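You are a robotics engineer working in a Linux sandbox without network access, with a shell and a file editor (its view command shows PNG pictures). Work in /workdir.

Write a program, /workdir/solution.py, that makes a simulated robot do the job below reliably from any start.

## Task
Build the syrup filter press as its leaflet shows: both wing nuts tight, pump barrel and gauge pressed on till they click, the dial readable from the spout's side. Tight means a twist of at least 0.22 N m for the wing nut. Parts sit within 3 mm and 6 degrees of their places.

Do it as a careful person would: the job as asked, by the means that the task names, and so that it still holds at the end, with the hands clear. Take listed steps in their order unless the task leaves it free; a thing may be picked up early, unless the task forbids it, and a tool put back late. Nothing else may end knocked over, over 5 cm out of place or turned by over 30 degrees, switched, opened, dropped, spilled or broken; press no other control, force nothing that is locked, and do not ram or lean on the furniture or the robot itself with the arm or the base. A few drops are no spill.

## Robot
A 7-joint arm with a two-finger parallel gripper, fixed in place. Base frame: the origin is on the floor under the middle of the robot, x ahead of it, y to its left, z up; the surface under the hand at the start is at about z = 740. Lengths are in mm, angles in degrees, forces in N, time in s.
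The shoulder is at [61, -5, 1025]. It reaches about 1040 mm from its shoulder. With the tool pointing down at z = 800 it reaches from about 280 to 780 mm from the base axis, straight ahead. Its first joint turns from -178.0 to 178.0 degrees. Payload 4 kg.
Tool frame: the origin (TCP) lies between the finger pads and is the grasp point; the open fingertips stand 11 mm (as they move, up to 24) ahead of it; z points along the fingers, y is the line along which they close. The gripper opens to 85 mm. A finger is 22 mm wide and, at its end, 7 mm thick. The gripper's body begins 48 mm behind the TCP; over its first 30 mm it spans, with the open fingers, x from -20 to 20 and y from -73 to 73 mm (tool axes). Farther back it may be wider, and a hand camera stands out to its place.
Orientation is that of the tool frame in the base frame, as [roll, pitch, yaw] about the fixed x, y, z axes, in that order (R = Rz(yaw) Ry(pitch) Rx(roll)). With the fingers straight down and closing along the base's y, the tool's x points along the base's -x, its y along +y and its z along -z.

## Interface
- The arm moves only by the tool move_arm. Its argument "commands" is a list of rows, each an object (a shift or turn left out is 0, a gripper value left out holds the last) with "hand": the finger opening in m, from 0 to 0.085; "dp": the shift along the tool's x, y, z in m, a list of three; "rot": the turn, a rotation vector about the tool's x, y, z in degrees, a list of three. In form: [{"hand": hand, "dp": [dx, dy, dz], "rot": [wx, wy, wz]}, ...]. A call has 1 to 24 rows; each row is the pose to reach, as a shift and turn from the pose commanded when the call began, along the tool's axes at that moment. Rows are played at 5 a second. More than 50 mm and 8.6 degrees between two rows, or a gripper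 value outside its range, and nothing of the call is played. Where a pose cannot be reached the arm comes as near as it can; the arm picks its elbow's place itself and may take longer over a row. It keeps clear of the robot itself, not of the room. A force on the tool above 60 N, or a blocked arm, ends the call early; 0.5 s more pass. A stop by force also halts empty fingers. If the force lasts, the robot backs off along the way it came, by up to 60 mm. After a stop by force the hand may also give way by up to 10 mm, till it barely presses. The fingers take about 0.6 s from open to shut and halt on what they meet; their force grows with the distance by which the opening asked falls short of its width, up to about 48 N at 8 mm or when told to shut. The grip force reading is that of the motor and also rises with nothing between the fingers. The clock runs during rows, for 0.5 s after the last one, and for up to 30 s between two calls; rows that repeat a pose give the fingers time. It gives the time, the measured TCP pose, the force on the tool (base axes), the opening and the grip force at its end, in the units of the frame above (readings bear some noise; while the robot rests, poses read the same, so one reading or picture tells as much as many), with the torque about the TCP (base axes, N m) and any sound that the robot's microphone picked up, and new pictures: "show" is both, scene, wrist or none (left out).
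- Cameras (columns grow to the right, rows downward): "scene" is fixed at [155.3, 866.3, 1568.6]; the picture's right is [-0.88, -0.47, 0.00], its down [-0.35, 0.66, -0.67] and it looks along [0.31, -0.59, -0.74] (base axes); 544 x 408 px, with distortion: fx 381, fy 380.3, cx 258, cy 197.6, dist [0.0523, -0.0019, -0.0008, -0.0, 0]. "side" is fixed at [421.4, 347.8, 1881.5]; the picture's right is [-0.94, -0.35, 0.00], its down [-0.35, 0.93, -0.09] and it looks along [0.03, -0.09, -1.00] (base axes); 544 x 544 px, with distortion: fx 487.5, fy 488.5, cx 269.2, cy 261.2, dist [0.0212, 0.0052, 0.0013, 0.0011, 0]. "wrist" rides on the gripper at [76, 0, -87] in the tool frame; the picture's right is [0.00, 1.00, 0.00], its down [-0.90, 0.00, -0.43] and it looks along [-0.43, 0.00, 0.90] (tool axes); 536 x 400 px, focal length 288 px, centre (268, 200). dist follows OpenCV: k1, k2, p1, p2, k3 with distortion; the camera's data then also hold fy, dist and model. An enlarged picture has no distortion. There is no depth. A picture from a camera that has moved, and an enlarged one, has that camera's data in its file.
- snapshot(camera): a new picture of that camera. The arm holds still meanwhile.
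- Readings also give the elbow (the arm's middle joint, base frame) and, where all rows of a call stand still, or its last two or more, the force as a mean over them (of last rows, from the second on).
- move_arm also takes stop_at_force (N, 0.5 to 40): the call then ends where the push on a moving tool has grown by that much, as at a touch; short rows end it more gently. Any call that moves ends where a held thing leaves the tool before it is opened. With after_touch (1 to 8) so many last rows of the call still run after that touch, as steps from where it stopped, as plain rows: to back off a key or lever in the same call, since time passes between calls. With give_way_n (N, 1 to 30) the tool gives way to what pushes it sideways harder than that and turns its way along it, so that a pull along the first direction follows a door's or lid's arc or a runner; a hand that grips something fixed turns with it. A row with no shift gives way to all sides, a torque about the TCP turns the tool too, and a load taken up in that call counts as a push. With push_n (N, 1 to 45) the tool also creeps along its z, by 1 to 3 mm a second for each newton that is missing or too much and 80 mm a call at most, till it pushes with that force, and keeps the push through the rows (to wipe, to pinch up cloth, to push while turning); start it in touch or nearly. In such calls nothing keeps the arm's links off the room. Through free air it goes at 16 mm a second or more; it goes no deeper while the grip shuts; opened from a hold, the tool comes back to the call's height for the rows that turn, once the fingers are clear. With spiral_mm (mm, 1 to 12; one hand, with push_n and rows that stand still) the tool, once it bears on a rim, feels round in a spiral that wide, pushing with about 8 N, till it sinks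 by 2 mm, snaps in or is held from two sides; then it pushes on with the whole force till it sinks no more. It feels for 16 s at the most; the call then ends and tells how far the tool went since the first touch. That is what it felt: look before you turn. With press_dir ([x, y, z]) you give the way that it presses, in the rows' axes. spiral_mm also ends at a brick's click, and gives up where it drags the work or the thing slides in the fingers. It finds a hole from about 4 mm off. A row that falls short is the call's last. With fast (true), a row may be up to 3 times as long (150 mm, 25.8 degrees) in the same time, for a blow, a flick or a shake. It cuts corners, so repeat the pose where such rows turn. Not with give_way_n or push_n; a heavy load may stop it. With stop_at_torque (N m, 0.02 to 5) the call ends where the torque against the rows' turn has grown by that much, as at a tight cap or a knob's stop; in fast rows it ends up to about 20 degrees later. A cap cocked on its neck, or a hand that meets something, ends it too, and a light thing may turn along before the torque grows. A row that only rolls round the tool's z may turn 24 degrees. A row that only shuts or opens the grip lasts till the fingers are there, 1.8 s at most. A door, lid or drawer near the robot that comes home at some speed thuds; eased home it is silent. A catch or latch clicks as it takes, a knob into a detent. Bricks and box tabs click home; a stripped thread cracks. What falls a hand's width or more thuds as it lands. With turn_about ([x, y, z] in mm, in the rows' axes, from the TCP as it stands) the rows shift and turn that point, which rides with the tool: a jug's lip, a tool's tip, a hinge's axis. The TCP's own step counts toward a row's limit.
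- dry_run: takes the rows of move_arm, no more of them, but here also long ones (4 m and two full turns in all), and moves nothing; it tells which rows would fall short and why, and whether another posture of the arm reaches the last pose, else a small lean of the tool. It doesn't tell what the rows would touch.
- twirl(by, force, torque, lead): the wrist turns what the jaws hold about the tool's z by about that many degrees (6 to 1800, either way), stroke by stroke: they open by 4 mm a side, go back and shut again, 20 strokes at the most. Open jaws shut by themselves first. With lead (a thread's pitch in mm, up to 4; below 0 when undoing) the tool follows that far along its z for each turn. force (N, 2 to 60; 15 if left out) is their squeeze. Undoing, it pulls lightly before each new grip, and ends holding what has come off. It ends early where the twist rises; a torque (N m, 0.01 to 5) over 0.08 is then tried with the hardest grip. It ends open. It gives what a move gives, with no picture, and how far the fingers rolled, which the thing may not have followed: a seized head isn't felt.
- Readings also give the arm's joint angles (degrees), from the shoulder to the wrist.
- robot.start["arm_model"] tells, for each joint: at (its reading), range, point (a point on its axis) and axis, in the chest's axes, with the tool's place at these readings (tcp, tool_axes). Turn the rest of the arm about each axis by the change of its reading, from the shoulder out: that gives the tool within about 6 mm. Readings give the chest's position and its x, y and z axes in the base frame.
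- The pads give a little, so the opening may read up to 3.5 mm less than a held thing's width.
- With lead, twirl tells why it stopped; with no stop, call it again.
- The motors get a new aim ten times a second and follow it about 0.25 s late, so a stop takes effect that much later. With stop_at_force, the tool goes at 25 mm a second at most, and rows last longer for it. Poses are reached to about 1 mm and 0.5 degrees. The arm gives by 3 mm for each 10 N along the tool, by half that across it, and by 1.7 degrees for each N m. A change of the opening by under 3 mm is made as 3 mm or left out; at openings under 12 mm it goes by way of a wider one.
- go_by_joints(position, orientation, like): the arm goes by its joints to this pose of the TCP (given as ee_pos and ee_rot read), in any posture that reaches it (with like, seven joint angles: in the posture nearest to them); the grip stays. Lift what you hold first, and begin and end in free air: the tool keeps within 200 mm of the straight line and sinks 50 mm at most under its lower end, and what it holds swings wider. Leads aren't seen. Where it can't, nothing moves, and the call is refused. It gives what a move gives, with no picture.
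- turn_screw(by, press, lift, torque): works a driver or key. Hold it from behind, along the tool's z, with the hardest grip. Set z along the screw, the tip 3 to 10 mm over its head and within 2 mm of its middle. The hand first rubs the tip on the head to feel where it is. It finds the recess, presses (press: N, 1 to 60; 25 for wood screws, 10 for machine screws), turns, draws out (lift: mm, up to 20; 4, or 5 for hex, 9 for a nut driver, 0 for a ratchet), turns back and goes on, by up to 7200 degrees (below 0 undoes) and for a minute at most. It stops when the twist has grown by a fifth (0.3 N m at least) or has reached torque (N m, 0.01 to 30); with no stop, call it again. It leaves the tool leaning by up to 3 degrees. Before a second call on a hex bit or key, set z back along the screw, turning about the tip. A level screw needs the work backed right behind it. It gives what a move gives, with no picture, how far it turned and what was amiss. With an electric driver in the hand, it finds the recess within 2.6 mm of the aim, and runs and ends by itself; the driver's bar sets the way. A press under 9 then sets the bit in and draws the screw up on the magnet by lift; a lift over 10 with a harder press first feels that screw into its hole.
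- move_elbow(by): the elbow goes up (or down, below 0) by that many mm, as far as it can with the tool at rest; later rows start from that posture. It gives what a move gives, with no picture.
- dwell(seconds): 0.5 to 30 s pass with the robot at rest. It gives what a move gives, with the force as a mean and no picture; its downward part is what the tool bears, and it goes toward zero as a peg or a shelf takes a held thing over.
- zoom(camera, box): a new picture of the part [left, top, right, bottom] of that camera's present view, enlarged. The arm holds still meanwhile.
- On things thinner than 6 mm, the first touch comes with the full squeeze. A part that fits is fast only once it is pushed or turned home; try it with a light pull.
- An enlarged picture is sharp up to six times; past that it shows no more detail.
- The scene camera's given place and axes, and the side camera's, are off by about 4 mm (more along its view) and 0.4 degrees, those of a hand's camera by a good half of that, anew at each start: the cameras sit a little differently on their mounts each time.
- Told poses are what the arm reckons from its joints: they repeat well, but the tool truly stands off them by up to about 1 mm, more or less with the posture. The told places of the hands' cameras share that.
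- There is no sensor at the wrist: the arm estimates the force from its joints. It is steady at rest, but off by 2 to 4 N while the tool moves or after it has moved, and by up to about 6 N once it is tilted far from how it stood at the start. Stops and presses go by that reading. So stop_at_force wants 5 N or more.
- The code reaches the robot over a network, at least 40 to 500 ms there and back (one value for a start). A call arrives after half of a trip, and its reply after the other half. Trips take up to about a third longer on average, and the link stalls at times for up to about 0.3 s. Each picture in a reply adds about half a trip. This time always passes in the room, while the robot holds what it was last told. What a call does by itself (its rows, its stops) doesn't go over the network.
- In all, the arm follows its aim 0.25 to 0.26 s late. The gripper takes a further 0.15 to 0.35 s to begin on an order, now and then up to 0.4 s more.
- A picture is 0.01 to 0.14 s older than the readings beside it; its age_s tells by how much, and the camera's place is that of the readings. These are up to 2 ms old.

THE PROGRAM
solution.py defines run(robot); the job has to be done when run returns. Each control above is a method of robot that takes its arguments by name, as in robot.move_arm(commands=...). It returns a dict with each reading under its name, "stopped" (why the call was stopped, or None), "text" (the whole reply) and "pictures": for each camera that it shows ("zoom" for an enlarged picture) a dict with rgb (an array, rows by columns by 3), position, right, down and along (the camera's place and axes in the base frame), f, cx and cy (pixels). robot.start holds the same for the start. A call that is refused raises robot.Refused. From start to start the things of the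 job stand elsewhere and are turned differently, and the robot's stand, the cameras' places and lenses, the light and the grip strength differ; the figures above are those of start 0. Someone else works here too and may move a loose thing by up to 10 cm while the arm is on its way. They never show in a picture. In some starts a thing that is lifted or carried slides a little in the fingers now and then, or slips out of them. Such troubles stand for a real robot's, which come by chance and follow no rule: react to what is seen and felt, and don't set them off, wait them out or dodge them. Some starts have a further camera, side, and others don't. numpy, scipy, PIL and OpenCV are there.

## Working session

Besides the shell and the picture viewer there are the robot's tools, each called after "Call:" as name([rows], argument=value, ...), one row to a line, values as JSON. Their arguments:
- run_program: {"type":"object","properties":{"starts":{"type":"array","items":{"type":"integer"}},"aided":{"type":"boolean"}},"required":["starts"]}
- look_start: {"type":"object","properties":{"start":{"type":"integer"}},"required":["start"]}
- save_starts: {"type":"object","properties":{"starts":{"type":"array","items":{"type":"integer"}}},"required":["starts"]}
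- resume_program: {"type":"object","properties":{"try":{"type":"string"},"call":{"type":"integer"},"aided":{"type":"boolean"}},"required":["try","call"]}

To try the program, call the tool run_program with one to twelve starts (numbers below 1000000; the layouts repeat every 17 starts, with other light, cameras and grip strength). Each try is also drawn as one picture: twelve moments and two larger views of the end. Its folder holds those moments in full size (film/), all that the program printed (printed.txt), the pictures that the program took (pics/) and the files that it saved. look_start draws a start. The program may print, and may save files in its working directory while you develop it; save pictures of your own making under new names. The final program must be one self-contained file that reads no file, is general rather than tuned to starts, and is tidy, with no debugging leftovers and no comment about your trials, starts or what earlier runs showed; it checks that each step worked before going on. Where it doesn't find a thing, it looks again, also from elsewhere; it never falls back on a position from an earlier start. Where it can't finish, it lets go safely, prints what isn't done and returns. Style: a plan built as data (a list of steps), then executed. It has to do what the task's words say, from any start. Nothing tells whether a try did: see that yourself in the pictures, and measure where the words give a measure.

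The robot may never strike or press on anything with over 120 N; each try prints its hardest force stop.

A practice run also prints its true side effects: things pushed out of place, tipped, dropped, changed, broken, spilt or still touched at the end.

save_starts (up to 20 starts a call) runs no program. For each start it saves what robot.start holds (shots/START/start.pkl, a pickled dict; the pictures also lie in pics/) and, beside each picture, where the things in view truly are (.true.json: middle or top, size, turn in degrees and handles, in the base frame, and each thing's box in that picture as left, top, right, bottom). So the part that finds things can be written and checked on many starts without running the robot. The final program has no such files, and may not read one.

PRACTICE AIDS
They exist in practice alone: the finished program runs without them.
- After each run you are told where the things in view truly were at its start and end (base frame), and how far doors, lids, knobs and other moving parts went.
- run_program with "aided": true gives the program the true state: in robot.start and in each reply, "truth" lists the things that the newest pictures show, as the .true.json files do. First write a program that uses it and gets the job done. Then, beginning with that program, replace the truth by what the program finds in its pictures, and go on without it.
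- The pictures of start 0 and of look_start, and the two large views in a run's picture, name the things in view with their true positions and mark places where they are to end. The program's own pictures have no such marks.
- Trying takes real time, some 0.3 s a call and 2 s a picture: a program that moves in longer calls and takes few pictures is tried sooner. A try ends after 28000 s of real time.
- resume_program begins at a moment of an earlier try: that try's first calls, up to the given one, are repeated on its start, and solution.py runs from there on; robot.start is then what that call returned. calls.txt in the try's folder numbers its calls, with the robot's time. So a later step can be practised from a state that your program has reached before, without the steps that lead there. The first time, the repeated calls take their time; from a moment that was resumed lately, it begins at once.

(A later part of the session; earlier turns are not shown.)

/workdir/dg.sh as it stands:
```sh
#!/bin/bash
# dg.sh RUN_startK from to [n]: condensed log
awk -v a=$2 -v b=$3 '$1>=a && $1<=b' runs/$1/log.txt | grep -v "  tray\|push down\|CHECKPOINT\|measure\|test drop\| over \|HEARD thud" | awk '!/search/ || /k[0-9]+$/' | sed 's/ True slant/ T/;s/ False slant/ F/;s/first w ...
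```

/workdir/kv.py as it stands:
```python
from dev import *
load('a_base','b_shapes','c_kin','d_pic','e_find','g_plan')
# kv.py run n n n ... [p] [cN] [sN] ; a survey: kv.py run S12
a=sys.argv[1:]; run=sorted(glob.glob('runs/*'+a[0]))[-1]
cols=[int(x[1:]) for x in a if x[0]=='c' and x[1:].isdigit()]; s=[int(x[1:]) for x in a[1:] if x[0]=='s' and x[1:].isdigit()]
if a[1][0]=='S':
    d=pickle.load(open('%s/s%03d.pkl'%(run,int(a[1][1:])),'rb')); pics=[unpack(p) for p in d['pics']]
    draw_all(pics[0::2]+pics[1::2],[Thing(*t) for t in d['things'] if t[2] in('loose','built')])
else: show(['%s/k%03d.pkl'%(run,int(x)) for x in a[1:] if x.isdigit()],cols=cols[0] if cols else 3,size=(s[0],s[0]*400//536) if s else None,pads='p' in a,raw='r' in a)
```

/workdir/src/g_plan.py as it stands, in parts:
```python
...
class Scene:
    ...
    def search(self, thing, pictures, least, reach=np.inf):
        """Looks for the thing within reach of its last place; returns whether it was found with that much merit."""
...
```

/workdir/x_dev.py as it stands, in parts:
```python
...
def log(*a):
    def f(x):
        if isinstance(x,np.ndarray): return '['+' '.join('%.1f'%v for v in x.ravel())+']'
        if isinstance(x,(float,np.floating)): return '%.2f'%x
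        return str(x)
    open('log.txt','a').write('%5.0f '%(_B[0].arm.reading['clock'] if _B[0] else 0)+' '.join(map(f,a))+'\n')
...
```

Call:
run_program(starts=[63,64,65,66,67,79,73,75,70,74])

```text
start 63: the program ran to its end; ended at 1938 s after 832 calls; force stops 0; side effects: none; picture: runs/023_start63/film.png
truly, at the start (base frame, mm): filter press stand middle [516.0, 220.0, 809.0], turned 162.0 degrees; filter pad middle [428.0, 647.0, 760.0], turned 0.0 degrees; open frame middle [391.0, 66.0, 764.0], turned -2.0 degrees; filter pad middle [428.0, 559.0, 760.0], turned 0.0 degrees; waffle plate middle [385.0, -110.0, 764.0], turned -2.0 degrees; filter pad middle [428.0, 471.0, 760.0], turned 0.0 degrees; open frame middle [383.0, -198.0, 764.0], turned -2.0 degrees; filter pad middle [428.0, 383.0, 760.0], turned 0.0 degrees; head plate middle [388.0, -22.0, 771.0], turned -2.0 degrees; pump plunger middle [629.0, -56.0, 792.0], turned 83.0 degrees; wing nut middle [647.0, 510.0, 749.0], turned -57.0 degrees; wing nut middle [564.0, 372.0, 755.0], turned -67.0 degrees; pump barrel middle [638.0, -109.0, 756.0], turned -22.0 degrees; pressure gauge middle [520.0, 45.0, 760.0], turned -92.0 degrees; filter press leaflet middle [744.0, 218.0, 873.0], turned -88.0 degrees
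truly, at the end (base frame, mm): filter press stand middle [516.0, 220.0, 809.0], turned 162.0 degrees; filter pad middle [516.0, 219.0, 843.0], turned -18.0 degrees; open frame middle [517.0, 221.0, 801.0], turned -18.0 degrees; filter pad middle [516.0, 219.0, 809.0], turned -18.0 degrees; waffle plate middle [516.0, 220.0, 818.0], turned -18.0 degrees; filter pad middle [516.0, 220.0, 792.0], turned -18.0 degrees; open frame middle [516.0, 219.0, 835.0], turned -18.0 degrees; filter pad middle [516.0, 220.0, 826.0], turned -18.0 degrees; head plate middle [515.0, 220.0, 859.0], turned 162.0 degrees; pump plunger middle [536.0, 214.0, 931.0], turned 97.0 degrees; wing nut middle [453.0, 240.0, 873.0], turned -4.0 degrees; wing nut middle [578.0, 200.0, 873.0], turned 159.0 degrees; pump barrel middle [535.0, 213.0, 902.0], turned 18.0 degrees; pressure gauge middle [493.0, 227.0, 876.0], turned 163.0 degrees; filter press leaflet middle [744.0, 218.0, 873.0], turned -88.0 degrees; filter pad tray middle [470.0, 515.0, 749.0], turned -90.0 degrees
The filter press is built.

start 64: the program ran to its end; ended at 1453 s after 744 calls; force stops 0; side effects: none; picture: runs/023_start64/film.png
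truly, at the start (base frame, mm): filter press stand middle [532.0, 168.0, 809.0], turned -16.0 degrees; filter pad middle [478.0, 597.0, 760.0], turned 0.0 degrees; open frame middle [420.0, 23.0, 764.0], turned 3.0 degrees; filter pad middle [478.0, 509.0, 760.0], turned 0.0 degrees; waffle plate middle [394.0, -148.0, 762.0], turned -175.0 degrees; filter pad middle [478.0, 421.0, 760.0], turned 0.0 degrees; open frame middle [438.0, -285.0, 760.0], turned -12.0 degrees; filter pad middle [478.0, 333.0, 760.0], turned 0.0 degrees; head plate middle [425.0, -65.0, 771.0], turned 3.0 degrees; pump plunger middle [696.0, -75.0, 792.0], turned -142.0 degrees; wing nut middle [697.0, 492.0, 749.0], turned -167.0 degrees; wing nut middle [608.0, 355.0, 757.0], turned -90.0 degrees; pump barrel middle [555.0, -130.0, 762.0], turned 126.0 degrees; pressure gauge middle [551.0, 13.0, 760.0], turned -87.0 degrees; filter pad tray middle [520.0, 465.0, 749.0], turned -90.0 degrees
truly, at the end (base frame, mm): filter press stand middle [532.0, 168.0, 809.0], turned -16.0 degrees; filter pad middle [533.0, 168.0, 843.0], turned -16.0 degrees; open frame middle [532.0, 169.0, 835.0], turned -16.0 degrees; filter pad middle [532.0, 169.0, 826.0], turned -16.0 degrees; waffle plate middle [533.0, 168.0, 818.0], turned 164.0 degrees; filter pad middle [532.0, 168.0, 792.0], turned -16.0 degrees; open frame middle [531.0, 168.0, 801.0], turned -16.0 degrees; filter pad middle [532.0, 168.0, 809.0], turned -16.0 degrees; head plate middle [533.0, 169.0, 859.0], turned -16.0 degrees; pump plunger middle [513.0, 174.0, 931.0], turned -93.0 degrees; wing nut middle [469.0, 186.0, 873.0], turned 134.0 degrees; wing nut middle [595.0, 150.0, 873.0], turned -111.0 degrees; pump barrel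 middle [513.0, 174.0, 902.0], turned -141.0 degrees; pressure gauge middle [555.0, 162.0, 876.0], turned -17.0 degrees; filter press leaflet middle [789.0, 191.0, 873.0], turned -94.0 degrees; press plate tray middle [469.0, -107.0, 750.0], turned -87.0 degrees
The filter press is built.

start 65: the program ran to its end; ended at 1657 s after 768 calls; force stops 0; side effects: none; picture: runs/023_start65/film.png
truly, at the start (base frame, mm): filter press stand middle [510.0, 178.0, 809.0], turned 79.0 degrees; filter pad middle [478.0, 597.0, 760.0], turned 0.0 degrees; open frame middle [478.0, 27.0, 764.0], turned 0.0 degrees; filter pad middle [478.0, 509.0, 760.0], turned 0.0 degrees; waffle plate middle [479.0, -180.0, 764.0], turned -178.0 degrees; filter pad middle [478.0, 421.0, 760.0], turned 0.0 degrees; open frame middle [608.0, -244.0, 761.0], turned 93.0 degrees; filter pad middle [478.0, 333.0, 760.0], turned 0.0 degrees; head plate middle [478.0, -61.0, 771.0], turned 0.0 degrees; pump plunger middle [688.0, -60.0, 792.0], turned -41.0 degrees; wing nut middle [619.0, 489.0, 755.0], turned 139.0 degrees; wing nut middle [608.0, 355.0, 757.0], turned -90.0 degrees; pump barrel middle [618.0, -113.0, 762.0], turned -1.0 degrees; pressure gauge middle [594.0, -15.0, 760.0], turned 36.0 degrees; press plate tray middle [520.0, -105.0, 750.0], turned -90.0 degrees
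truly, at the end (base frame, mm): filter press stand middle [510.0, 178.0, 809.0], turned 79.0 degrees; filter pad middle [510.0, 178.0, 826.0], turned -101.0 degrees; open frame middle [510.0, 179.0, 835.0], turned 79.0 degrees; filter pad middle [511.0, 177.0, 843.0], turned -101.0 degrees; waffle plate middle [511.0, 179.0, 818.0], turned -101.0 degrees; filter pad middle [511.0, 178.0, 792.0], turned -101.0 degrees; open frame middle [511.0, 178.0, 801.0], turned 79.0 degrees; filter pad middle [511.0, 179.0, 809.0], turned -101.0 degrees; head plate middle [510.0, 179.0, 859.0], turned 79.0 degrees; pump plunger middle [507.0, 159.0, 931.0], turned 5.0 degrees; wing nut middle [497.0, 113.0, 873.0], turned 123.0 degrees; wing nut middle [523.0, 243.0, 873.0], turned -132.0 degrees; pump barrel middle [506.0, 159.0, 902.0], turned 158.0 degrees; pressure gauge middle [514.0, 202.0, 876.0], turned 79.0 degrees; filter press leaflet middle [788.0, 215.0, 873.0], turned -89.0 degrees; press plate tray middle [520.0, -105.0, 750.0], turned -90.0 degrees
The filter press is built.

start 66: the program ran to its end; ended at 4004 s after 1528 calls; force stops 0; side effects: fp barrel on the floor; picture: runs/023_start66/film.png
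truly, at the start (base frame, mm): filter press stand middle [384.0, 422.0, 809.0], turned -40.0 degrees; filter pad middle [22.0, 654.0, 760.0], turned 45.0 degrees; open frame middle [425.0, 251.0, 764.0], turned 45.0 degrees; filter pad middle [84.0, 592.0, 760.0], turned 45.0 degrees; waffle plate middle [549.0, 127.0, 764.0], turned 45.0 degrees; filter pad middle [146.0, 530.0, 760.0], turned 45.0 degrees; open frame middle [586.0, 0.0, 760.0], turned -157.0 degrees; filter pad middle [209.0, 467.0, 760.0], turned 45.0 degrees; head plate middle [487.0, 189.0, 771.0], turned 45.0 degrees; pump plunger middle [635.0, 257.0, 798.0], turned -34.0 degrees; wing nut middle [266.0, 719.0, 749.0], turned 145.0 degrees; wing nut middle [285.0, 575.0, 757.0], turned -45.0 degrees; pump barrel middle [561.0, 278.0, 762.0], turned 4.0 degrees; pressure gauge middle [514.0, 359.0, 760.0], turned 131.0 degrees; filter pad tray middle [145.0, 590.0, 749.0], turned -45.0 degrees
truly, at the end (base frame, mm): filter press stand middle [384.0, 422.0, 809.0], turned -40.0 degrees; filter pad middle [385.0, 423.0, 843.0], turned -40.0 degrees; open frame middle [385.0, 422.0, 835.0], turned 140.0 degrees; filter pad middle [384.0, 423.0, 826.0], turned -40.0 degrees; waffle plate middle [385.0, 423.0, 818.0], turned 140.0 degrees; filter pad middle [384.0, 422.0, 809.0], turned -40.0 degrees; open frame middle [385.0, 422.0, 801.0], turned -40.0 degrees; filter pad middle [385.0, 422.0, 792.0], turned -40.0 degrees; head plate middle [385.0, 422.0, 859.0], turned -40.0 degrees; pump plunger middle [635.0, 257.0, 798.0], turned -34.0 degrees; wing nut middle [334.0, 464.0, 873.0], turned 14.0 degrees; wing nut middle [435.0, 379.0, 873.0], turned -103.0 degrees; pump barrel middle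 [306.0, -223.0, 17.0], turned -120.0 degrees; pressure gauge middle [403.0, 407.0, 876.0], turned -40.0 degrees
Stopped, as the barrel was not found. Not done: pump barrel, plunger.

start 67: the program ran to its end; ended at 1510 s after 767 calls; force stops 0; side effects: none; picture: runs/023_start67/film.png
truly, at the start (base frame, mm): filter press stand middle [457.0, 74.0, 809.0], turned 178.0 degrees; filter pad middle [428.0, 497.0, 760.0], turned 0.0 degrees; open frame middle [404.0, -79.0, 764.0], turned 1.0 degrees; filter pad middle [428.0, 409.0, 760.0], turned 0.0 degrees; waffle plate middle [408.0, -255.0, 764.0], turned 1.0 degrees; filter pad middle [428.0, 321.0, 760.0], turned 0.0 degrees; open frame middle [336.0, -389.0, 757.0], turned 43.0 degrees; filter pad middle [428.0, 233.0, 760.0], turned 0.0 degrees; head plate middle [406.0, -167.0, 771.0], turned 1.0 degrees; pump plunger middle [532.0, -252.0, 798.0], turned -115.0 degrees; wing nut middle [561.0, 448.0, 755.0], turned 125.0 degrees; wing nut middle [560.0, 313.0, 755.0], turned 73.0 degrees; pump barrel middle [647.0, -212.0, 756.0], turned -14.0 degrees; pressure gauge middle [533.0, -69.0, 760.0], turned -141.0 degrees; press plate tray middle [449.0, -210.0, 750.0], turned -89.0 degrees
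truly, at the end (base frame, mm): filter press stand middle [457.0, 74.0, 809.0], turned 178.0 degrees; filter pad middle [458.0, 73.0, 809.0], turned -2.0 degrees; open frame middle [457.0, 74.0, 835.0], turned -1.0 degrees; filter pad middle [457.0, 74.0, 843.0], turned -1.0 degrees; waffle plate middle [458.0, 75.0, 818.0], turned -2.0 degrees; filter pad middle [458.0, 74.0, 826.0], turned -1.0 degrees; open frame middle [458.0, 73.0, 801.0], turned -1.0 degrees; filter pad middle [458.0, 73.0, 792.0], turned -2.0 degrees; head plate middle [458.0, 74.0, 859.0], turned 178.0 degrees; pump plunger middle [479.0, 74.0, 931.0], turned -100.0 degrees; wing nut middle [523.0, 72.0, 873.0], turned -23.0 degrees; wing nut middle [391.0, 76.0, 873.0], turned 99.0 degrees; pump barrel middle [479.0, 73.0, 902.0], turned 21.0 degrees; pressure gauge middle [435.0, 74.0, 876.0], turned 178.0 degrees; filter press leaflet middle [755.0, 83.0, 873.0], turned -90.0 degrees; press plate tray middle [449.0, -210.0, 750.0], turned -89.0 degrees
The filter press is built.

start 79: the program ran to its end; ended at 2659 s after 1917 calls; force stops 0; side effects: none; picture: runs/023_start79/film.png
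truly, at the start (base frame, mm): filter press stand middle [406.0, 236.0, 809.0], turned -90.0 degrees; filter pad middle [378.0, 647.0, 760.0], turned 0.0 degrees; open frame middle [322.0, 50.0, 764.0], turned 10.0 degrees; filter pad middle [378.0, 559.0, 760.0], turned 0.0 degrees; waffle plate middle [337.0, -156.0, 764.0], turned 142.0 degrees; filter pad middle [378.0, 471.0, 760.0], turned 0.0 degrees; open frame middle [529.0, -219.0, 756.0], turned -74.0 degrees; filter pad middle [378.0, 383.0, 760.0], turned 0.0 degrees; head plate middle [337.0, -36.0, 771.0], turned 10.0 degrees; pump plunger middle [596.0, -40.0, 792.0], turned 20.0 degrees; wing nut middle [523.0, 514.0, 755.0], turned 104.0 degrees; wing nut middle [503.0, 438.0, 755.0], turned -86.0 degrees; pump barrel middle [456.0, 4.0, 762.0], turned 54.0 degrees; pressure gauge middle [462.0, 70.0, 760.0], turned 35.0 degrees; filter press leaflet middle [679.0, 263.0, 873.0], turned -87.0 degrees; press plate tray middle [386.0, -73.0, 750.0], turned -80.0 degrees
truly, at the end (base frame, mm): filter press stand middle [404.0, 237.0, 809.0], turned -91.0 degrees; filter pad middle [378.0, 647.0, 760.0], turned 0.0 degrees; open frame middle [322.0, 50.0, 764.0], turned 10.0 degrees; filter pad middle [378.0, 559.0, 760.0], turned 0.0 degrees; waffle plate middle [337.0, -156.0, 764.0], turned 142.0 degrees; filter pad middle [378.0, 471.0, 760.0], turned 0.0 degrees; open frame middle [529.0, -219.0, 756.0], turned -74.0 degrees; filter pad middle [404.0, 237.0, 792.0], turned -91.0 degrees; head plate middle [337.0, -36.0, 771.0], turned 10.0 degrees; pump plunger middle [596.0, -40.0, 792.0], turned 20.0 degrees; wing nut middle [522.0, 517.0, 755.0], turned 104.0 degrees; wing nut middle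 [503.0, 441.0, 755.0], turned -87.0 degrees; pump barrel middle [456.0, 4.0, 762.0], turned 54.0 degrees; pressure gauge middle [462.0, 70.0, 760.0], turned 35.0 degrees; filter press leaflet middle [679.0, 263.0, 873.0], turned -87.0 degrees; press plate tray middle [386.0, -73.0, 750.0], turned -80.0 degrees
Stopped, as the stand was not found. Not done: first pad, first frame, second pad, waffle plate, third pad, second frame, fourth pad, head plate, first wing nut, second wing nut, gauge, pump barrel, plunger.

start 73: the program ran to its end; ended at 1671 s after 866 calls; force stops 0; side effects: none; picture: runs/023_start73/film.png
truly, at the start (base frame, mm): filter press stand middle [369.0, 394.0, 809.0], turned -136.0 degrees; filter pad middle [33.0, 664.0, 760.0], turned 40.0 degrees; open frame middle [418.0, 265.0, 764.0], turned 41.0 degrees; filter pad middle [90.0, 597.0, 760.0], turned 40.0 degrees; waffle plate middle [533.0, 132.0, 764.0], turned 41.0 degrees; filter pad middle [147.0, 529.0, 760.0], turned 40.0 degrees; open frame middle [576.0, -2.0, 758.0], turned -125.0 degrees; filter pad middle [204.0, 462.0, 760.0], turned 40.0 degrees; head plate middle [476.0, 199.0, 771.0], turned 41.0 degrees; pump plunger middle [682.0, 303.0, 792.0], turned -53.0 degrees; wing nut middle [227.0, 670.0, 755.0], turned 31.0 degrees; wing nut middle [289.0, 563.0, 757.0], turned -50.0 degrees; pump barrel middle [591.0, 275.0, 762.0], turned -141.0 degrees; pressure gauge middle [631.0, 122.0, 760.0], turned -179.0 degrees; press plate tray middle [536.0, 193.0, 750.0], turned -49.0 degrees
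truly, at the end (base frame, mm): filter press stand middle [369.0, 394.0, 809.0], turned -137.0 degrees; filter pad middle [369.0, 393.0, 843.0], turned 44.0 degrees; open frame middle [369.0, 394.0, 835.0], turned 44.0 degrees; filter pad middle [370.0, 394.0, 826.0], turned 44.0 degrees; waffle plate middle [369.0, 394.0, 818.0], turned 43.0 degrees; filter pad middle [369.0, 394.0, 809.0], turned 43.0 degrees; open frame middle [370.0, 394.0, 801.0], turned -136.0 degrees; filter pad middle [369.0, 394.0, 792.0], turned 43.0 degrees; head plate middle [369.0, 393.0, 859.0], turned -136.0 degrees; pump plunger middle [384.0, 408.0, 931.0], turned 14.0 degrees; wing nut middle [417.0, 439.0, 873.0], turned 61.0 degrees; wing nut middle [321.0, 348.0, 873.0], turned -119.0 degrees; pump barrel middle [384.0, 408.0, 902.0], turned -168.0 degrees; pressure gauge middle [352.0, 378.0, 876.0], turned -137.0 degrees; filter press leaflet middle [524.0, 621.0, 873.0], turned -53.0 degrees; filter pad tray middle [151.0, 590.0, 749.0], turned -50.0 degrees
The filter press is built.

start 75: the program ran to its end; ended at 2003 s after 965 calls; force stops 1, the hardest at 60 N; side effects: none; picture: runs/023_start75/film.png
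truly, at the start (base frame, mm): filter press stand middle [279.0, 462.0, 809.0], turned -35.0 degrees; filter pad middle [-49.0, 725.0, 760.0], turned 45.0 degrees; open frame middle [339.0, 276.0, 764.0], turned 51.0 degrees; filter pad middle [13.0, 663.0, 760.0], turned 45.0 degrees; waffle plate middle [475.0, 164.0, 764.0], turned 51.0 degrees; filter pad middle [76.0, 600.0, 760.0], turned 45.0 degrees; open frame middle [606.0, 145.0, 760.0], turned -141.0 degrees; filter pad middle [138.0, 538.0, 760.0], turned 45.0 degrees; head plate middle [407.0, 220.0, 771.0], turned 51.0 degrees; pump plunger middle [545.0, 291.0, 798.0], turned -141.0 degrees; wing nut middle [171.0, 761.0, 750.0], turned -140.0 degrees; wing nut middle [148.0, 678.0, 755.0], turned 118.0 degrees; pump barrel middle [568.0, 405.0, 756.0], turned -171.0 degrees; pressure gauge middle [434.0, 366.0, 760.0], turned -39.0 degrees; press plate tray middle [467.0, 225.0, 750.0], turned -39.0 degrees
truly, at the end (base frame, mm): filter press stand middle [279.0, 462.0, 809.0], turned -35.0 degrees; filter pad middle [280.0, 463.0, 843.0], turned -35.0 degrees; open frame middle [279.0, 463.0, 835.0], turned 145.0 degrees; filter pad middle [278.0, 461.0, 792.0], turned -35.0 degrees; waffle plate middle [279.0, 462.0, 818.0], turned 146.0 degrees; filter pad middle [279.0, 462.0, 826.0], turned -35.0 degrees; open frame middle [280.0, 463.0, 801.0], turned -35.0 degrees; filter pad middle [279.0, 462.0, 809.0], turned -35.0 degrees; head plate middle [279.0, 462.0, 859.0], turned -35.0 degrees; pump plunger middle [262.0, 474.0, 931.0], turned -134.0 degrees; wing nut middle [225.0, 500.0, 873.0], turned -151.0 degrees; wing nut middle [333.0, 424.0, 873.0], turned -123.0 degrees; pump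 barrel middle [262.0, 474.0, 902.0], turned -150.0 degrees; pressure gauge middle [298.0, 449.0, 876.0], turned -35.0 degrees; filter press leaflet middle [429.0, 669.0, 873.0], turned -44.0 degrees; filter pad tray middle [74.0, 667.0, 749.0], turned -45.0 degrees
The filter press is built.

start 70: the program ran to its end; ended at 2064 s after 925 calls; force stops 0; side effects: none; picture: runs/023_start70/film.png
truly, at the start (base frame, mm): filter press stand middle [493.0, 177.0, 809.0], turned -92.0 degrees; filter pad middle [428.0, 597.0, 760.0], turned 0.0 degrees; open frame middle [379.0, 19.0, 764.0], turned -1.0 degrees; filter pad middle [428.0, 509.0, 760.0], turned 0.0 degrees; waffle plate middle [376.0, -157.0, 764.0], turned -1.0 degrees; filter pad middle [428.0, 421.0, 760.0], turned 0.0 degrees; open frame middle [481.0, -274.0, 761.0], turned 13.0 degrees; filter pad middle [428.0, 333.0, 760.0], turned 0.0 degrees; head plate middle [377.0, -69.0, 771.0], turned -1.0 degrees; pump plunger middle [635.0, -138.0, 792.0], turned 60.0 degrees; wing nut middle [575.0, 498.0, 755.0], turned -49.0 degrees; wing nut middle [558.0, 355.0, 757.0], turned -90.0 degrees; pump barrel middle [501.0, -154.0, 762.0], turned 95.0 degrees; pressure gauge middle [508.0, -35.0, 760.0], turned -115.0 degrees; filter press leaflet middle [745.0, 225.0, 873.0], turned -87.0 degrees; filter pad tray middle [470.0, 465.0, 749.0], turned -90.0 degrees
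truly, at the end (base frame, mm): filter press stand middle [493.0, 177.0, 809.0], turned -92.0 degrees; filter pad middle [494.0, 178.0, 792.0], turned -92.0 degrees; open frame middle [493.0, 177.0, 835.0], turned 87.0 degrees; filter pad middle [493.0, 178.0, 809.0], turned -93.0 degrees; waffle plate middle [494.0, 177.0, 818.0], turned 88.0 degrees; filter pad middle [492.0, 177.0, 843.0], turned -93.0 degrees; open frame middle [493.0, 177.0, 801.0], turned 87.0 degrees; filter pad middle [494.0, 177.0, 826.0], turned -93.0 degrees; head plate middle [493.0, 177.0, 859.0], turned -92.0 degrees; pump plunger middle [493.0, 199.0, 931.0], turned -160.0 degrees; wing nut middle [496.0, 243.0, 873.0], turned 146.0 degrees; wing nut middle [490.0, 111.0, 873.0], turned -170.0 degrees; pump barrel middle [493.0, 198.0, 902.0], turned -126.0 degrees; pressure gauge middle [492.0, 154.0, 876.0], turned -93.0 degrees; filter press leaflet middle [755.0, 225.0, 873.0], turned -85.0 degrees; filter pad tray middle [470.0, 465.0, 749.0], turned -90.0 degrees
The filter press is built.

start 74: the program ran to its end; ended at 3347 s after 1729 calls; force stops 1, the hardest at 60 N; side effects: none; picture: runs/023_start74/film.png
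truly, at the start (base frame, mm): filter press stand middle [481.0, 81.0, 809.0], turned -83.0 degrees; filter pad middle [428.0, 497.0, 760.0], turned 0.0 degrees; open frame middle [430.0, -85.0, 764.0], turned 0.0 degrees; filter pad middle [428.0, 409.0, 760.0], turned 0.0 degrees; waffle plate middle [430.0, -261.0, 764.0], turned 0.0 degrees; filter pad middle [428.0, 321.0, 760.0], turned 0.0 degrees; open frame middle [528.0, -378.0, 760.0], turned -1.0 degrees; filter pad middle [428.0, 233.0, 760.0], turned 0.0 degrees; head plate middle [430.0, -173.0, 771.0], turned 0.0 degrees; pump plunger middle [647.0, -143.0, 792.0], turned -167.0 degrees; wing nut middle [565.0, 399.0, 755.0], turned 106.0 degrees; wing nut middle [558.0, 230.0, 755.0], turned 32.0 degrees; pump barrel middle [580.0, -263.0, 786.0], turned 163.0 degrees; pressure gauge middle [560.0, -78.0, 760.0], turned -142.0 degrees; filter press leaflet middle [755.0, 116.0, 873.0], turned -83.0 degrees
truly, at the end (base frame, mm): filter press stand middle [481.0, 81.0, 809.0], turned -83.0 degrees; filter pad middle [482.0, 81.0, 792.0], turned -84.0 degrees; open frame middle [482.0, 81.0, 835.0], turned 97.0 degrees; filter pad middle [482.0, 82.0, 843.0], turned -83.0 degrees; waffle plate middle [482.0, 81.0, 818.0], turned 97.0 degrees; filter pad middle [482.0, 80.0, 809.0], turned -83.0 degrees; open frame middle [483.0, 80.0, 801.0], turned 97.0 degrees; filter pad middle [482.0, 81.0, 826.0], turned -83.0 degrees; head plate middle [482.0, 80.0, 859.0], turned -84.0 degrees; pump plunger middle [480.0, 101.0, 931.0], turned -121.0 degrees; wing nut middle [489.0, 16.0, 873.0], turned -8.0 degrees; wing nut middle [474.0, 147.0, 873.0], turned 5.0 degrees; pump barrel middle [480.0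, 101.0, 902.0], turned -105.0 degrees; pressure gauge middle [485.0, 57.0, 876.0], turned -84.0 degrees; filter press leaflet middle [755.0, 116.0, 873.0], turned -83.0 degrees; filter pad tray middle [470.0, 365.0, 749.0], turned -90.0 degrees
The filter press is built.
```

```bash
cd /workdir; ./dg.sh 023_start66 $(awk '/===== pump/{print $1}' runs/023_start66/log.txt) 9000 40; echo; sed -n '/===== first pad/,$p' runs/023_start79/log.txt | cut -c1-130 | head -60
```

```text
 1483 ===== pump barrel
 1490 search barrel 0.35 [557.2 318.3 762.1] 90.88 k132 k133
 1504 grip barrel 33 T 31.87 [-2.7 15.7 69.0]
 1513 at grip None [1.0 0.0 1.6] [-0.4 3.6 1.4] room 1.80
 1515 gripped 32.80 39.40 [0.2 1.0 -0.5]
 1517 held barrel 0.64 [-0.1 -0.5 -0.4] [0.4 0.1 0.2] k136
 1552 search barrel 0.01 [262.5 321.2 878.8] 7.32 k137 k138
 1589 search barrel 0.00 [264.1 324.0 874.5] 3.36 k139 k140
 1625 search barrel 0.04 [188.5 229.7 745.1] 3.59 k141 k142
 1663 stock s143 ['barrel']
 1700   gone barrel 0.57 [420.1 -150.3 785.5]
 1708 search barrel 0.08 [357.6 -126.2 814.2] 136.53 k144 k145
 1737 search barrel 0.06 [412.9 -62.3 769.4] 53.31 k146 k147
 1758 search barrel 0.05 [385.0 -108.6 760.5] 45.18 k148 k149
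 1809 stock s150 ['barrel']
 1852 search barrel 0.09 [326.3 -142.9 746.2] 6.69 k151 k152
 1870 search barrel 0.04 [334.5 -87.9 756.6] 41.99 k153 k154
 1899 search barrel 0.05 [439.9 -60.8 757.6] 46.19 k155 k156
 1929 stock s157 ['barrel']
 1963   gone barrel 0.50 [70.5 353.4 782.6]
 1970 search barrel 0.07 [19.1 382.5 756.0] 47.68 k158 k159
 2004 search barrel 0.03 [111.7 324.7 756.0] 42.03 k160 k161
 2031 search barrel 0.02 [35.5 307.8 815.4] 136.48 k162 k163
 2031 TROUBLE the barrel was not found
 2059 search barrel 0.02 [34.0 305.1 814.9] 132.88 k164 k165
 2089 search barrel 0.04 [43.1 285.1 763.9] 92.34 k166 k167
 2118 search barrel 0.02 [35.2 307.9 815.1] 135.29 k168 k169
 2162 stock s170 ['barrel']
 2207   gone barrel 0.57 [-73.5 451.4 785.5]
 2215 search barrel 0.07 [-17.6 424.6 754.2] 1.29 k171 k172
 2246 search barrel 0.01 [-50.2 465.4 756.5] 38.86 k173 k174
 2269 search barrel 0.05 [-5.0 415.1 762.7] 43.77 k175 k176
 2322 stock s177 ['barrel']
 2363 search barrel 0.04 [183.3 -183.5 745.4] 0.81 k178 k179
 2382 search barrel 0.15 [302.8 -114.1 813.5] 134.39 k180 k181
 2400 search barrel 0.05 [424.9 -103.2 762.0] 50.07 k182 k183
 2431 stock s184 ['barrel']
 2474 search barrel 0.05 [210.1 -175.8 747.5] 0.34 k185 k186
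 2495 search barrel 0.05 [282.0 -120.5 761.3] 42.86 k187 k188
 2516 search barrel 0.06 [442.4 -90.6 757.4] 40.67 k189 k190

   29 ===== first pad
   66 search pad 0.84 [378.0 383.4 758.2] 0.11 k2 k3
   66   tray 0.34 [0.2 -1.3 -0.1]
   66 search pad 0.80 [378.0 471.3 758.5] 0.91
   66 sits first pad [-27.9 146.4 -31.8] 89.47 0.11
   66 grip pad 58.00 True slant 0.09 [-15.0 0.0 20.0]
   73 measure pad 0.86 [-0.0 -0.1 0.3] [0.2 -0.2 -0.0] k4
   73 grip pad 58.00 True slant 0.32 [-15.0 -0.0 20.0]
   75 measure pad 0.93 [-0.0 -0.0 0.1] [-0.0 -0.1 0.0] k5
   80 at grip None [0.3 -0.6 0.8] [-1.0 -2.2 0.1] room 0.86
   81 gripped 58.00 52.20 [-1.1 -2.5 -0.4]
   83 held pad 0.90 [-1.0 0.1 0.5] [-0.3 -0.2 0.1] k6
   95 measure stand 0.55 [0.0 -0.7 -0.7] [0.1 0.0 -0.2] k7
   98 held pad 0.85 [-0.3 0.2 0.1] [-0.1 0.2 -0.1] k8
  102 over [0.1 -0.2 3.1] [-0.0 0.1 -0.2] [0.1 -1.8 1.3]
  107    STOP move_arm stopped in row 23: the held thing left the tool; the commanded pose is now the measured one
  107 TROUBLE the pad slipped out of the fingers
  117 CHECKPOINT t1 call 61 cpu 132
  119   gone stand 0.41 [405.9 236.2 809.0]
  119 search stand 0.05 [406.0 235.8 739.8] 0.04
  119 search pad 0.21 [405.2 235.6 795.3] 3.10
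  119 search stand 0.05 [406.0 235.8 739.8] 0.04
  119 search pad 0.21 [405.2 235.6 795.3] 3.10
  126 search stand 0.05 [406.0 236.1 739.6] 0.03
  126 search pad 0.19 [403.9 232.5 828.2] 17.97
  126 search stand 0.05 [406.0 236.1 739.6] 0.03
  126 search pad 0.19 [403.9 232.5 828.2] 17.97
  126 search pad 0.11 [406.0 235.9 790.5] 0.99 k9 k10
  148 search stand 0.04 [406.2 236.2 739.7] 0.05
  148 search pad 0.49 [406.8 236.3 793.9] 2.88
  148 search stand 0.10 [406.1 236.3 739.6] 0.05
  153 search pad 0.15 [406.2 236.4 790.6] 1.13 k11 k12
  164 search stand 0.04 [406.1 236.4 739.9] 0.05
  164 search pad 0.20 [405.2 235.9 796.0] 1.79
  164 search stand 0.04 [406.1 236.4 739.9] 0.05
  164 search pad 0.20 [405.2 235.9 796.0] 1.79
  172 search stand 0.05 [406.1 236.3 739.7] 0.06
  172 search pad 0.19 [406.0 236.0 792.2] 0.40
  172 search stand 0.05 [406.1 236.3 739.7] 0.06
  172 search pad 0.19 [406.0 236.0 792.2] 0.40
  172 search pad 0.11 [406.1 236.0 790.6] 0.86 k13 k14
  215 search stand 0.07 [691.3 710.2 740.1] 0.00
  215 search pad 0.27 [-304.6 677.3 776.6] 90.76
  215 search stand 0.07 [691.3 710.2 740.1] 0.00
  215 search pad 0.27 [-304.6 677.3 776.6] 90.76
  215 stock s15 ['stand']
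  253   gone pad 0.02 [-307.1 677.3 776.6]
  253 search stand 0.00 [405.9 236.2 740.0] 0.00
  253 search pad 0.17 [-425.0 550.7 780.7] 24.16
  253 search stand 0.00 [405.9 236.2 740.0] 0.00
  253 search pad 0.17 [-425.0 550.7 780.7] 24.16
  258 search stand 0.00 [405.9 236.2 740.0] 0.00
  258 search pad 0.04 [-434.8 655.2 781.6] 23.99
  258 search stand 0.00 [405.9 236.2 740.0] 0.00
  258 search pad 0.04 [-434.8 655.2 781.6] 23.99
  258 search pad 0.00 [-396.0 630.1 776.5] 90.16 k16 k17
  272 search stand 0.00 [405.9 236.2 740.0] 0.00
  272 search pad 0.09 [-474.6 634.0 777.8] 94.60
  272 search stand 0.00 [405.9 236.2 740.0] 0.00
  272 search pad 0.09 [-474.6 634.0 777.8] 94.60
```

```bash
cd /workdir; awk '$1>=1483 && $1<=1552' runs/023_start66/log.txt | cut -c1-150; awk '$2+0>=1514 && $2+0<=1545 || $3+0>=1514 && $3+0<=1545' runs/023_start66/calls.txt | cut -c1-260 | head; head -3 runs/023_start66/calls.txt | cut -c1-200
```

```text
 1483 measure stand 0.71 [0.7 -0.4 -0.3] [-0.0 -0.0 -0.1] k130
 1483 measure gauge 0.79 [-0.5 -0.1 -0.7] [-0.3 -0.3 -0.3] k131
 1483 sits gauge [0.0 -0.1 2.3] 0.47 0.45
 1483 CHECKPOINT 11 call 616 cpu 272
 1483 ===== pump barrel
 1490 search barrel 0.35 [557.2 318.3 762.1] 90.88 k132 k133
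 1490   tray 0.37 [-0.1 0.0 -0.4]
 1490 search plunger 0.67 [635.1 257.9 746.2] 0.27
 1490 sits pump barrel [187.9 -116.9 -99.5] 90.88 90.88
 1490 grip barrel 33 True slant 31.87 [-2.7 15.8 68.9]
 1504 measure barrel 0.41 [0.0 0.3 -1.6] [-0.4 -0.2 -0.1] k134
 1504 grip barrel 33 True slant 31.87 [-2.7 15.7 69.0]
 1507 measure barrel 0.43 [-0.3 0.7 -1.1] [0.2 0.0 0.0] k135
 1513 at grip None [1.0 0.0 1.6] [-0.4 3.6 1.4] room 1.80
 1515 gripped 32.80 39.40 [0.2 1.0 -0.5]
 1517 held barrel 0.64 [-0.1 -0.5 -0.4] [0.4 0.1 0.2] k136
 1529    HEARD thud
 1529    STOP move_arm stopped in row 4: the held thing left the tool; the commanded pose is now the measured one
 1529 TROUBLE the arm was stopped: stopped in row 4: the held thing left the tool; the commanded pose is now the measured one
 1531    HEARD thud, thud
 1535 CHECKPOINT t1 call 641 cpu 282
 1541 search barrel 0.15 [208.8 209.3 759.5] 47.53
 1541 search barrel 0.15 [208.8 209.3 759.5] 47.53
 1552 search barrel 0.11 [200.7 210.5 751.0] 36.30
 1552 search barrel 0.11 [200.7 210.5 751.0] 36.30
 1552 search barrel 0.01 [262.5 321.2 878.8] 7.32 k137 k138
632 1514.8 s move_arm
633 1516.7 s move_arm
634 1517.1 s zoom
635 1521.3 s move_arm
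636 1524.4 s go_by_joints
637 1527.6 s go_by_joints
638 1529.0 s move_arm
639 1531.4 s dwell
640 1532.8 s move_arm
641 1535.1 s move_arm
1 0.9 s move_arm
2 2.8 s move_arm
3 3.2 s zoom
```

```bash
cd /workdir; export OMP_NUM_THREADS=1; python3 kv.py 023_start66 132 135 136 c3
```

```text
(no output)
```

View /workdir/v/m.png

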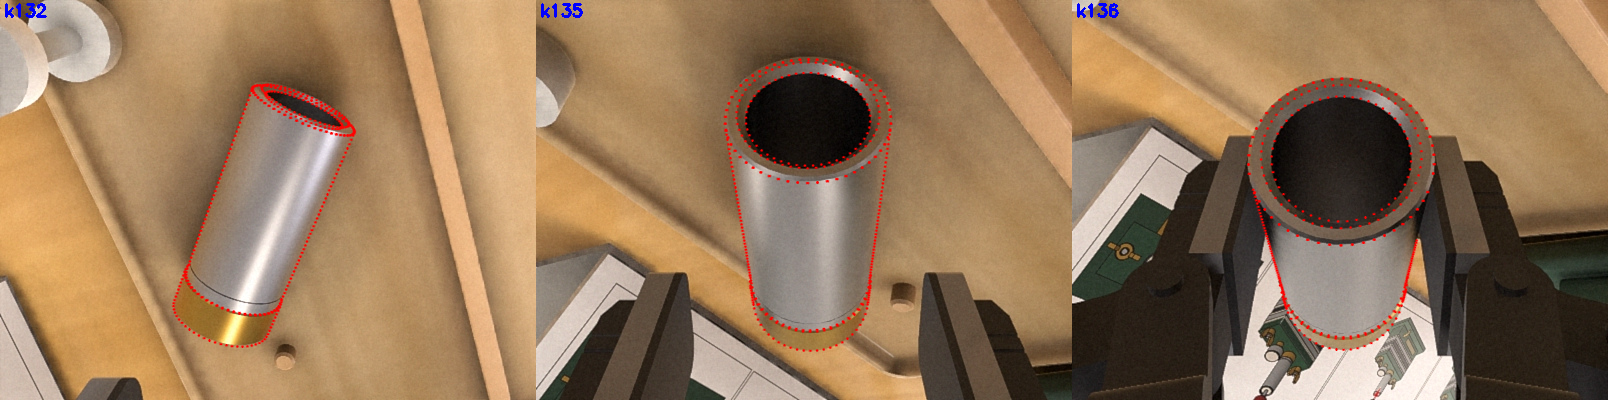

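```bash
cd /workdir; cat > /tmp/t13.py <<'EOF'
import glob,re,numpy as np
tot={}
for f in sorted(glob.glob('/workdir/runs/02[0-3]_*/log.txt')+glob.glob('/workdir/runs/01[5-9]_*/log.txt')):
    L=open(f).read().split('\n'); g=None
    if any('test drop' in l for l in L): continue
    for i,l in enumerate(L):
        m=re.search(r' grip (\w+) ([\d.]+) (\w+)',l)
        if m: kind=m.group(1); w=m.group(2); firm=m.group(3)
        if ' gripped ' in l: g=int(l.split()[0]); last='lift'; tot[kind]=tot.get(kind,0)+1
        for k in ('held','measure stand',' over ',' slide ','spiral'):
            if k in l and 'STOP' not in l and 'TROUBLE' not in l: last=k.strip()
        if 'TROUBLE' in l and ('left t' in l or 'slipped' in l):
            thud=any('thud' in x for x in L[max(0,i-3):i+2])
            nxt=[x for x in L[i:i+60] if re.search('search %s 0\.[3-9].* k\d'%kind,x)][:1]
            print(f[14:25],kind,w,firm[0],'t+%d'%(int(l.split()[0])-g),'after',last,'THUD' if thud else '',re.sub(r' k\d+','',nxt[0][14+len(kind):]) if nxt else '?')
print(tot)
EOF
python3 /tmp/t13.py
```

```text
015_start3/ nut 38 T t+366 after measure stand  ?
015_start3/ nut 38 T t+434 after measure stand  ?
015_start3/ nut 38 T t+503 after measure stand  ?
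015_start3/ nut 38 T t+596 after measure stand  ?
015_start3/ nut 38 T t+662 after measure stand  ?
015_start3/ nut 38 T t+751 after measure stand  ?
016_start19 pad 58.00 T t+7 after held  0.82 [386.5 244.2 752.9] 11.45
016_start19 pad 58.00 T t+19 after over  0.58 [494.0 177.4 825.2] 1.95
016_start19 nut 38 T t+1 after lift  0.45 [429.2 482.1 752.5] 90.96
016_start19 nut 38 T t+2 after lift  0.67 [422.9 466.4 757.9] 117.74
016_start20 frame 58.00 T t+10 after measure stand  0.64 [435.3 458.6 747.2] 12.08
017_start27 gauge 36 T t+41 after slide  ?
018_start38 pad 58.00 T t+6 after held THUD 0.71 [311.0 521.0 748.7] 10.81
018_start40 pad 58.00 T t+6 after held THUD 0.78 [429.3 238.0 759.3] 0.17
018_start40 nut 38 T t+20 after held  0.48 [434.9 393.8 746.8] 0.31
018_start40 barrel 33 T t+1 after lift  0.60 [581.6 -263.6 747.1] 0.11
018_start43 pad 58.00 T t+7 after held  0.82 [420.1 319.1 755.0] 32.86
022_start51 pad 58.00 T t+4 after held  0.82 [457.5 574.4 756.5] 7.24
022_start51 nut 11 F t+6 after held  0.64 [561.5 581.0 753.4] 90.61
022_start57 pad 58.00 T t+15 after measure stand  0.36 [482.3 80.4 823.4] 0.40
022_start57 nut 23 F t+6 after held  0.61 [567.4 122.1 748.3] 87.02
022_start57 nut 23 F t+2 after lift  0.73 [442.8 284.3 752.2] 90.23
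022_start57 nut 38 T t+23 after held  0.57 [421.8 350.9 746.0] 0.60
022_start58 nut 38 T t+24 after held  0.67 [-30.1 648.0 747.0] 0.74
022_start58 barrel 33 T t+2 after lift  0.33 [587.7 378.9 756.2] 88.45
022_start59 nut 38 T t+13 after held  0.58 [-4.2 704.1 744.7] 1.05
022_start60 barrel 33 T t+1 after lift  0.37 [647.4 333.4 754.7] 89.28
022_start60 barrel 33 T t+26 after held THUD 0.55 [623.1 361.3 756.5] 89.03
022_start61 nut 38 T t+22 after held  0.60 [397.2 526.0 744.7] 0.84
023_start66 barrel 33 T t+14 after held THUD ?
023_start70 barrel 78.60 F t+8 after held THUD 0.40 [443.2 -152.5 767.5] 95.03
023_start70 plunger 30 T t+5 after held THUD 0.35 [635.6 -137.7 760.1] 93.82
023_start70 plunger 30 T t+2 after lift  0.68 [601.5 -11.3 742.1] 0.13
023_start73 pad 58.00 T t+4 after held  0.82 [295.3 479.2 752.6] 20.70
023_start73 head 58.00 T t+2 after lift  0.78 [474.7 198.4 759.9] 0.79
023_start74 pad 58.00 T t+14 after measure stand  0.86 [583.1 88.6 741.7] 0.57
023_start79 pad 58.00 T t+26 after over  ?
023_start79 pad 58.00 T t+569 after over  ?
{'pad': 150, 'frame': 72, 'waffle': 33, 'head': 33, 'nut': 193, 'gauge': 36, 'barrel': 84, 'plunger': 28}/tmp/t13.py:14: SyntaxWarning: invalid escape sequence '\.'
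  nxt=[x for x in L[i:i+60] if re.search('search %s 0\.[3-9].* k\d'%kind,x)][:1]
```

```bash
cd /workdir; for s in 74 75; do grep -B7 -A2 "60 N\|force above\|STOP.*force" runs/023_start$s/log.txt | cut -c1-170 | head -24; echo; done; grep "=====\|TROUBLE" runs/023_start74/log.txt | cut -c1-100
```

```text
 1592 sits pump barrel [0.3 -0.2 4.6] 0.78 0.78
 1601 touch TOUCH [-0.2 0.3 1.8] [-1.8 -0.4 0.7]
 1603 push 10 [-0.1 0.6 1.6] [-3.0 0.2 9.3] 22.80
 1604 push 15 [0.0 0.5 1.3] [-4.0 -0.1 15.9] 23.20
 1606 push 20 [0.5 0.9 0.8] [-5.0 -0.4 19.8] 23.20
 1608 push 25 [0.4 0.7 -0.0] [-6.0 -0.6 24.8] 23.20
 1609    HEARD snap
 1609    STOP move_arm stopped in row 2: the force on the tool passed its limit at 60 N (the readings are from after the stop); the commanded pose is now the measured one
 1609 push 30 [0.2 1.0 -3.3] [-2.0 -1.1 0.7] 22.80
 1612 up [0.0 0.2 19.8] [-0.4 -0.8 -1.8] 22.80

 1912 sits pump barrel [0.1 0.2 5.3] 0.23 0.23
 1926 touch TOUCH [-0.1 -0.2 0.9] [-0.9 1.5 2.8]
 1928 push 10 [0.0 0.0 0.8] [-1.5 0.2 10.1] 23.60
 1930 push 15 [0.0 0.8 0.7] [-1.7 -0.4 14.7] 23.60
 1931 push 20 [0.1 0.7 -0.4] [-2.8 -1.9 19.6] 23.60
 1933 push 25 [-0.1 0.8 -1.0] [-1.2 -2.9 24.0] 24.00
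 1934    HEARD snap
 1934    STOP move_arm stopped in row 3: the force on the tool passed its limit at 60 N (the readings are from after the stop); the commanded pose is now the measured one
 1934 push 30 [0.5 0.1 -4.6] [-1.6 0.7 1.2] 23.20
 1938 up [0.4 -0.1 19.4] [0.8 1.2 -0.5] 23.20

   33 ===== first pad
  102 TROUBLE the arm was stopped: stopped in row 5: the held thing left the tool; the commanded pos
  248 ===== first frame
  310 ===== second pad
  375 ===== waffle plate
  435 ===== third pad
  495 ===== second frame
  560 ===== fourth pad
  615 ===== head plate
  677 ===== first wing nut
 1026 ===== second wing nut
 1426 ===== gauge
 1516 ===== pump barrel
 1616 ===== plunger
 2022 TROUBLE the plunger was not found
 2326 TROUBLE the plunger was not found
 3005 TROUBLE the barrel is not where it was
```

```bash
cd /workdir; ls; wc -l src/*.py; cat build.sh final.sh dg.sh lg.sh
```

```text
blob.py
blob_.py
build.sh
cal.pkl
dev.py
dg.sh
e1.py
e2.py
e3.py
e4.py
e5.py
e6.py
final.sh
fits.pkl
kin0.py
kv.py
lg.sh
lib0.py
mont.py
pics
prof.py
runs
shots
solution.py
src
src_old1
src_old2
src_old3
src_old4
src_old5
start0
sub.py
t1.py
t_b.py
t_c.py
t_cal.py
t_close.py
t_col.py
t_col2.py
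t_cp.py
t_d.py
t_dbg.py
t_dbg2.py
t_dbg3.py
t_drop.py
t_find.py
t_fit.py
t_g.py
t_gk.py
t_gs.py
t_k.py
t_m.py
t_near.py
t_plan.py
t_shape.py
t_sum.py
t_top.py
t_view.py
tab.py
v
x_dev.py
x_drop.py
x_exp.py
    96 src/a_base.py
   249 src/b_shapes.py
    58 src/c_kin.py
   181 src/d_pic.py
   201 src/e_find.py
   111 src/f_arm.py
   426 src/g_plan.py
   322 src/h_hand.py
   302 src/i_build.py
  1946 total
#!/bin/bash
# usage: build.sh [extra files]
cd /workdir; cat src/*.py "$@" > solution.py; python3 -c "import ast;ast.parse(open('solution.py').read())"
#!/bin/bash
cd /workdir; cat src/*.py | grep -vE '^\s*(log|keep|keep_all|dev_start|checkpoint)\(' > ${1:-solution.py}; python3 -c "import ast;ast.parse(open('${1:-solution.py}').read())"
#!/bin/bash
# dg.sh RUN_startK from to [n]: condensed log
awk -v a=$2 -v b=$3 '$1>=a && $1<=b' runs/$1/log.txt | grep -v "  tray\|push down\|CHECKPOINT\|measure\|test drop\| over \|HEARD thud" | awk '!/search/ || /k[0-9]+$/' | sed 's/ True slant/ T/;s/ False slant/ F/;s/first wing nut/nut/;s/second wing nut/nut/' | awk '/ grip /&&!/at grip/{g=$0;next} {if(g)print g; g=""; print}' | awk '!/ sits /' | cut -c1-105 | head -${4:-60}
#!/bin/bash
# lg.sh RUN : short digest of each start's log
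for d in runs/$1_*; do echo "## $d $(tail -1 $d/log.txt | cut -c1-6)s $(head -c 150 $d/printed.txt | tr '\n' ' ')"; awk '/=====/{s=$3" "$4} /TROUBLE|spiral|DROP|push [a-z]+ .*from|stock/{if($0!~/test drop/) print substr($0,1,110) " @" s}' $d/log.txt | head -${2:-12}; done
```

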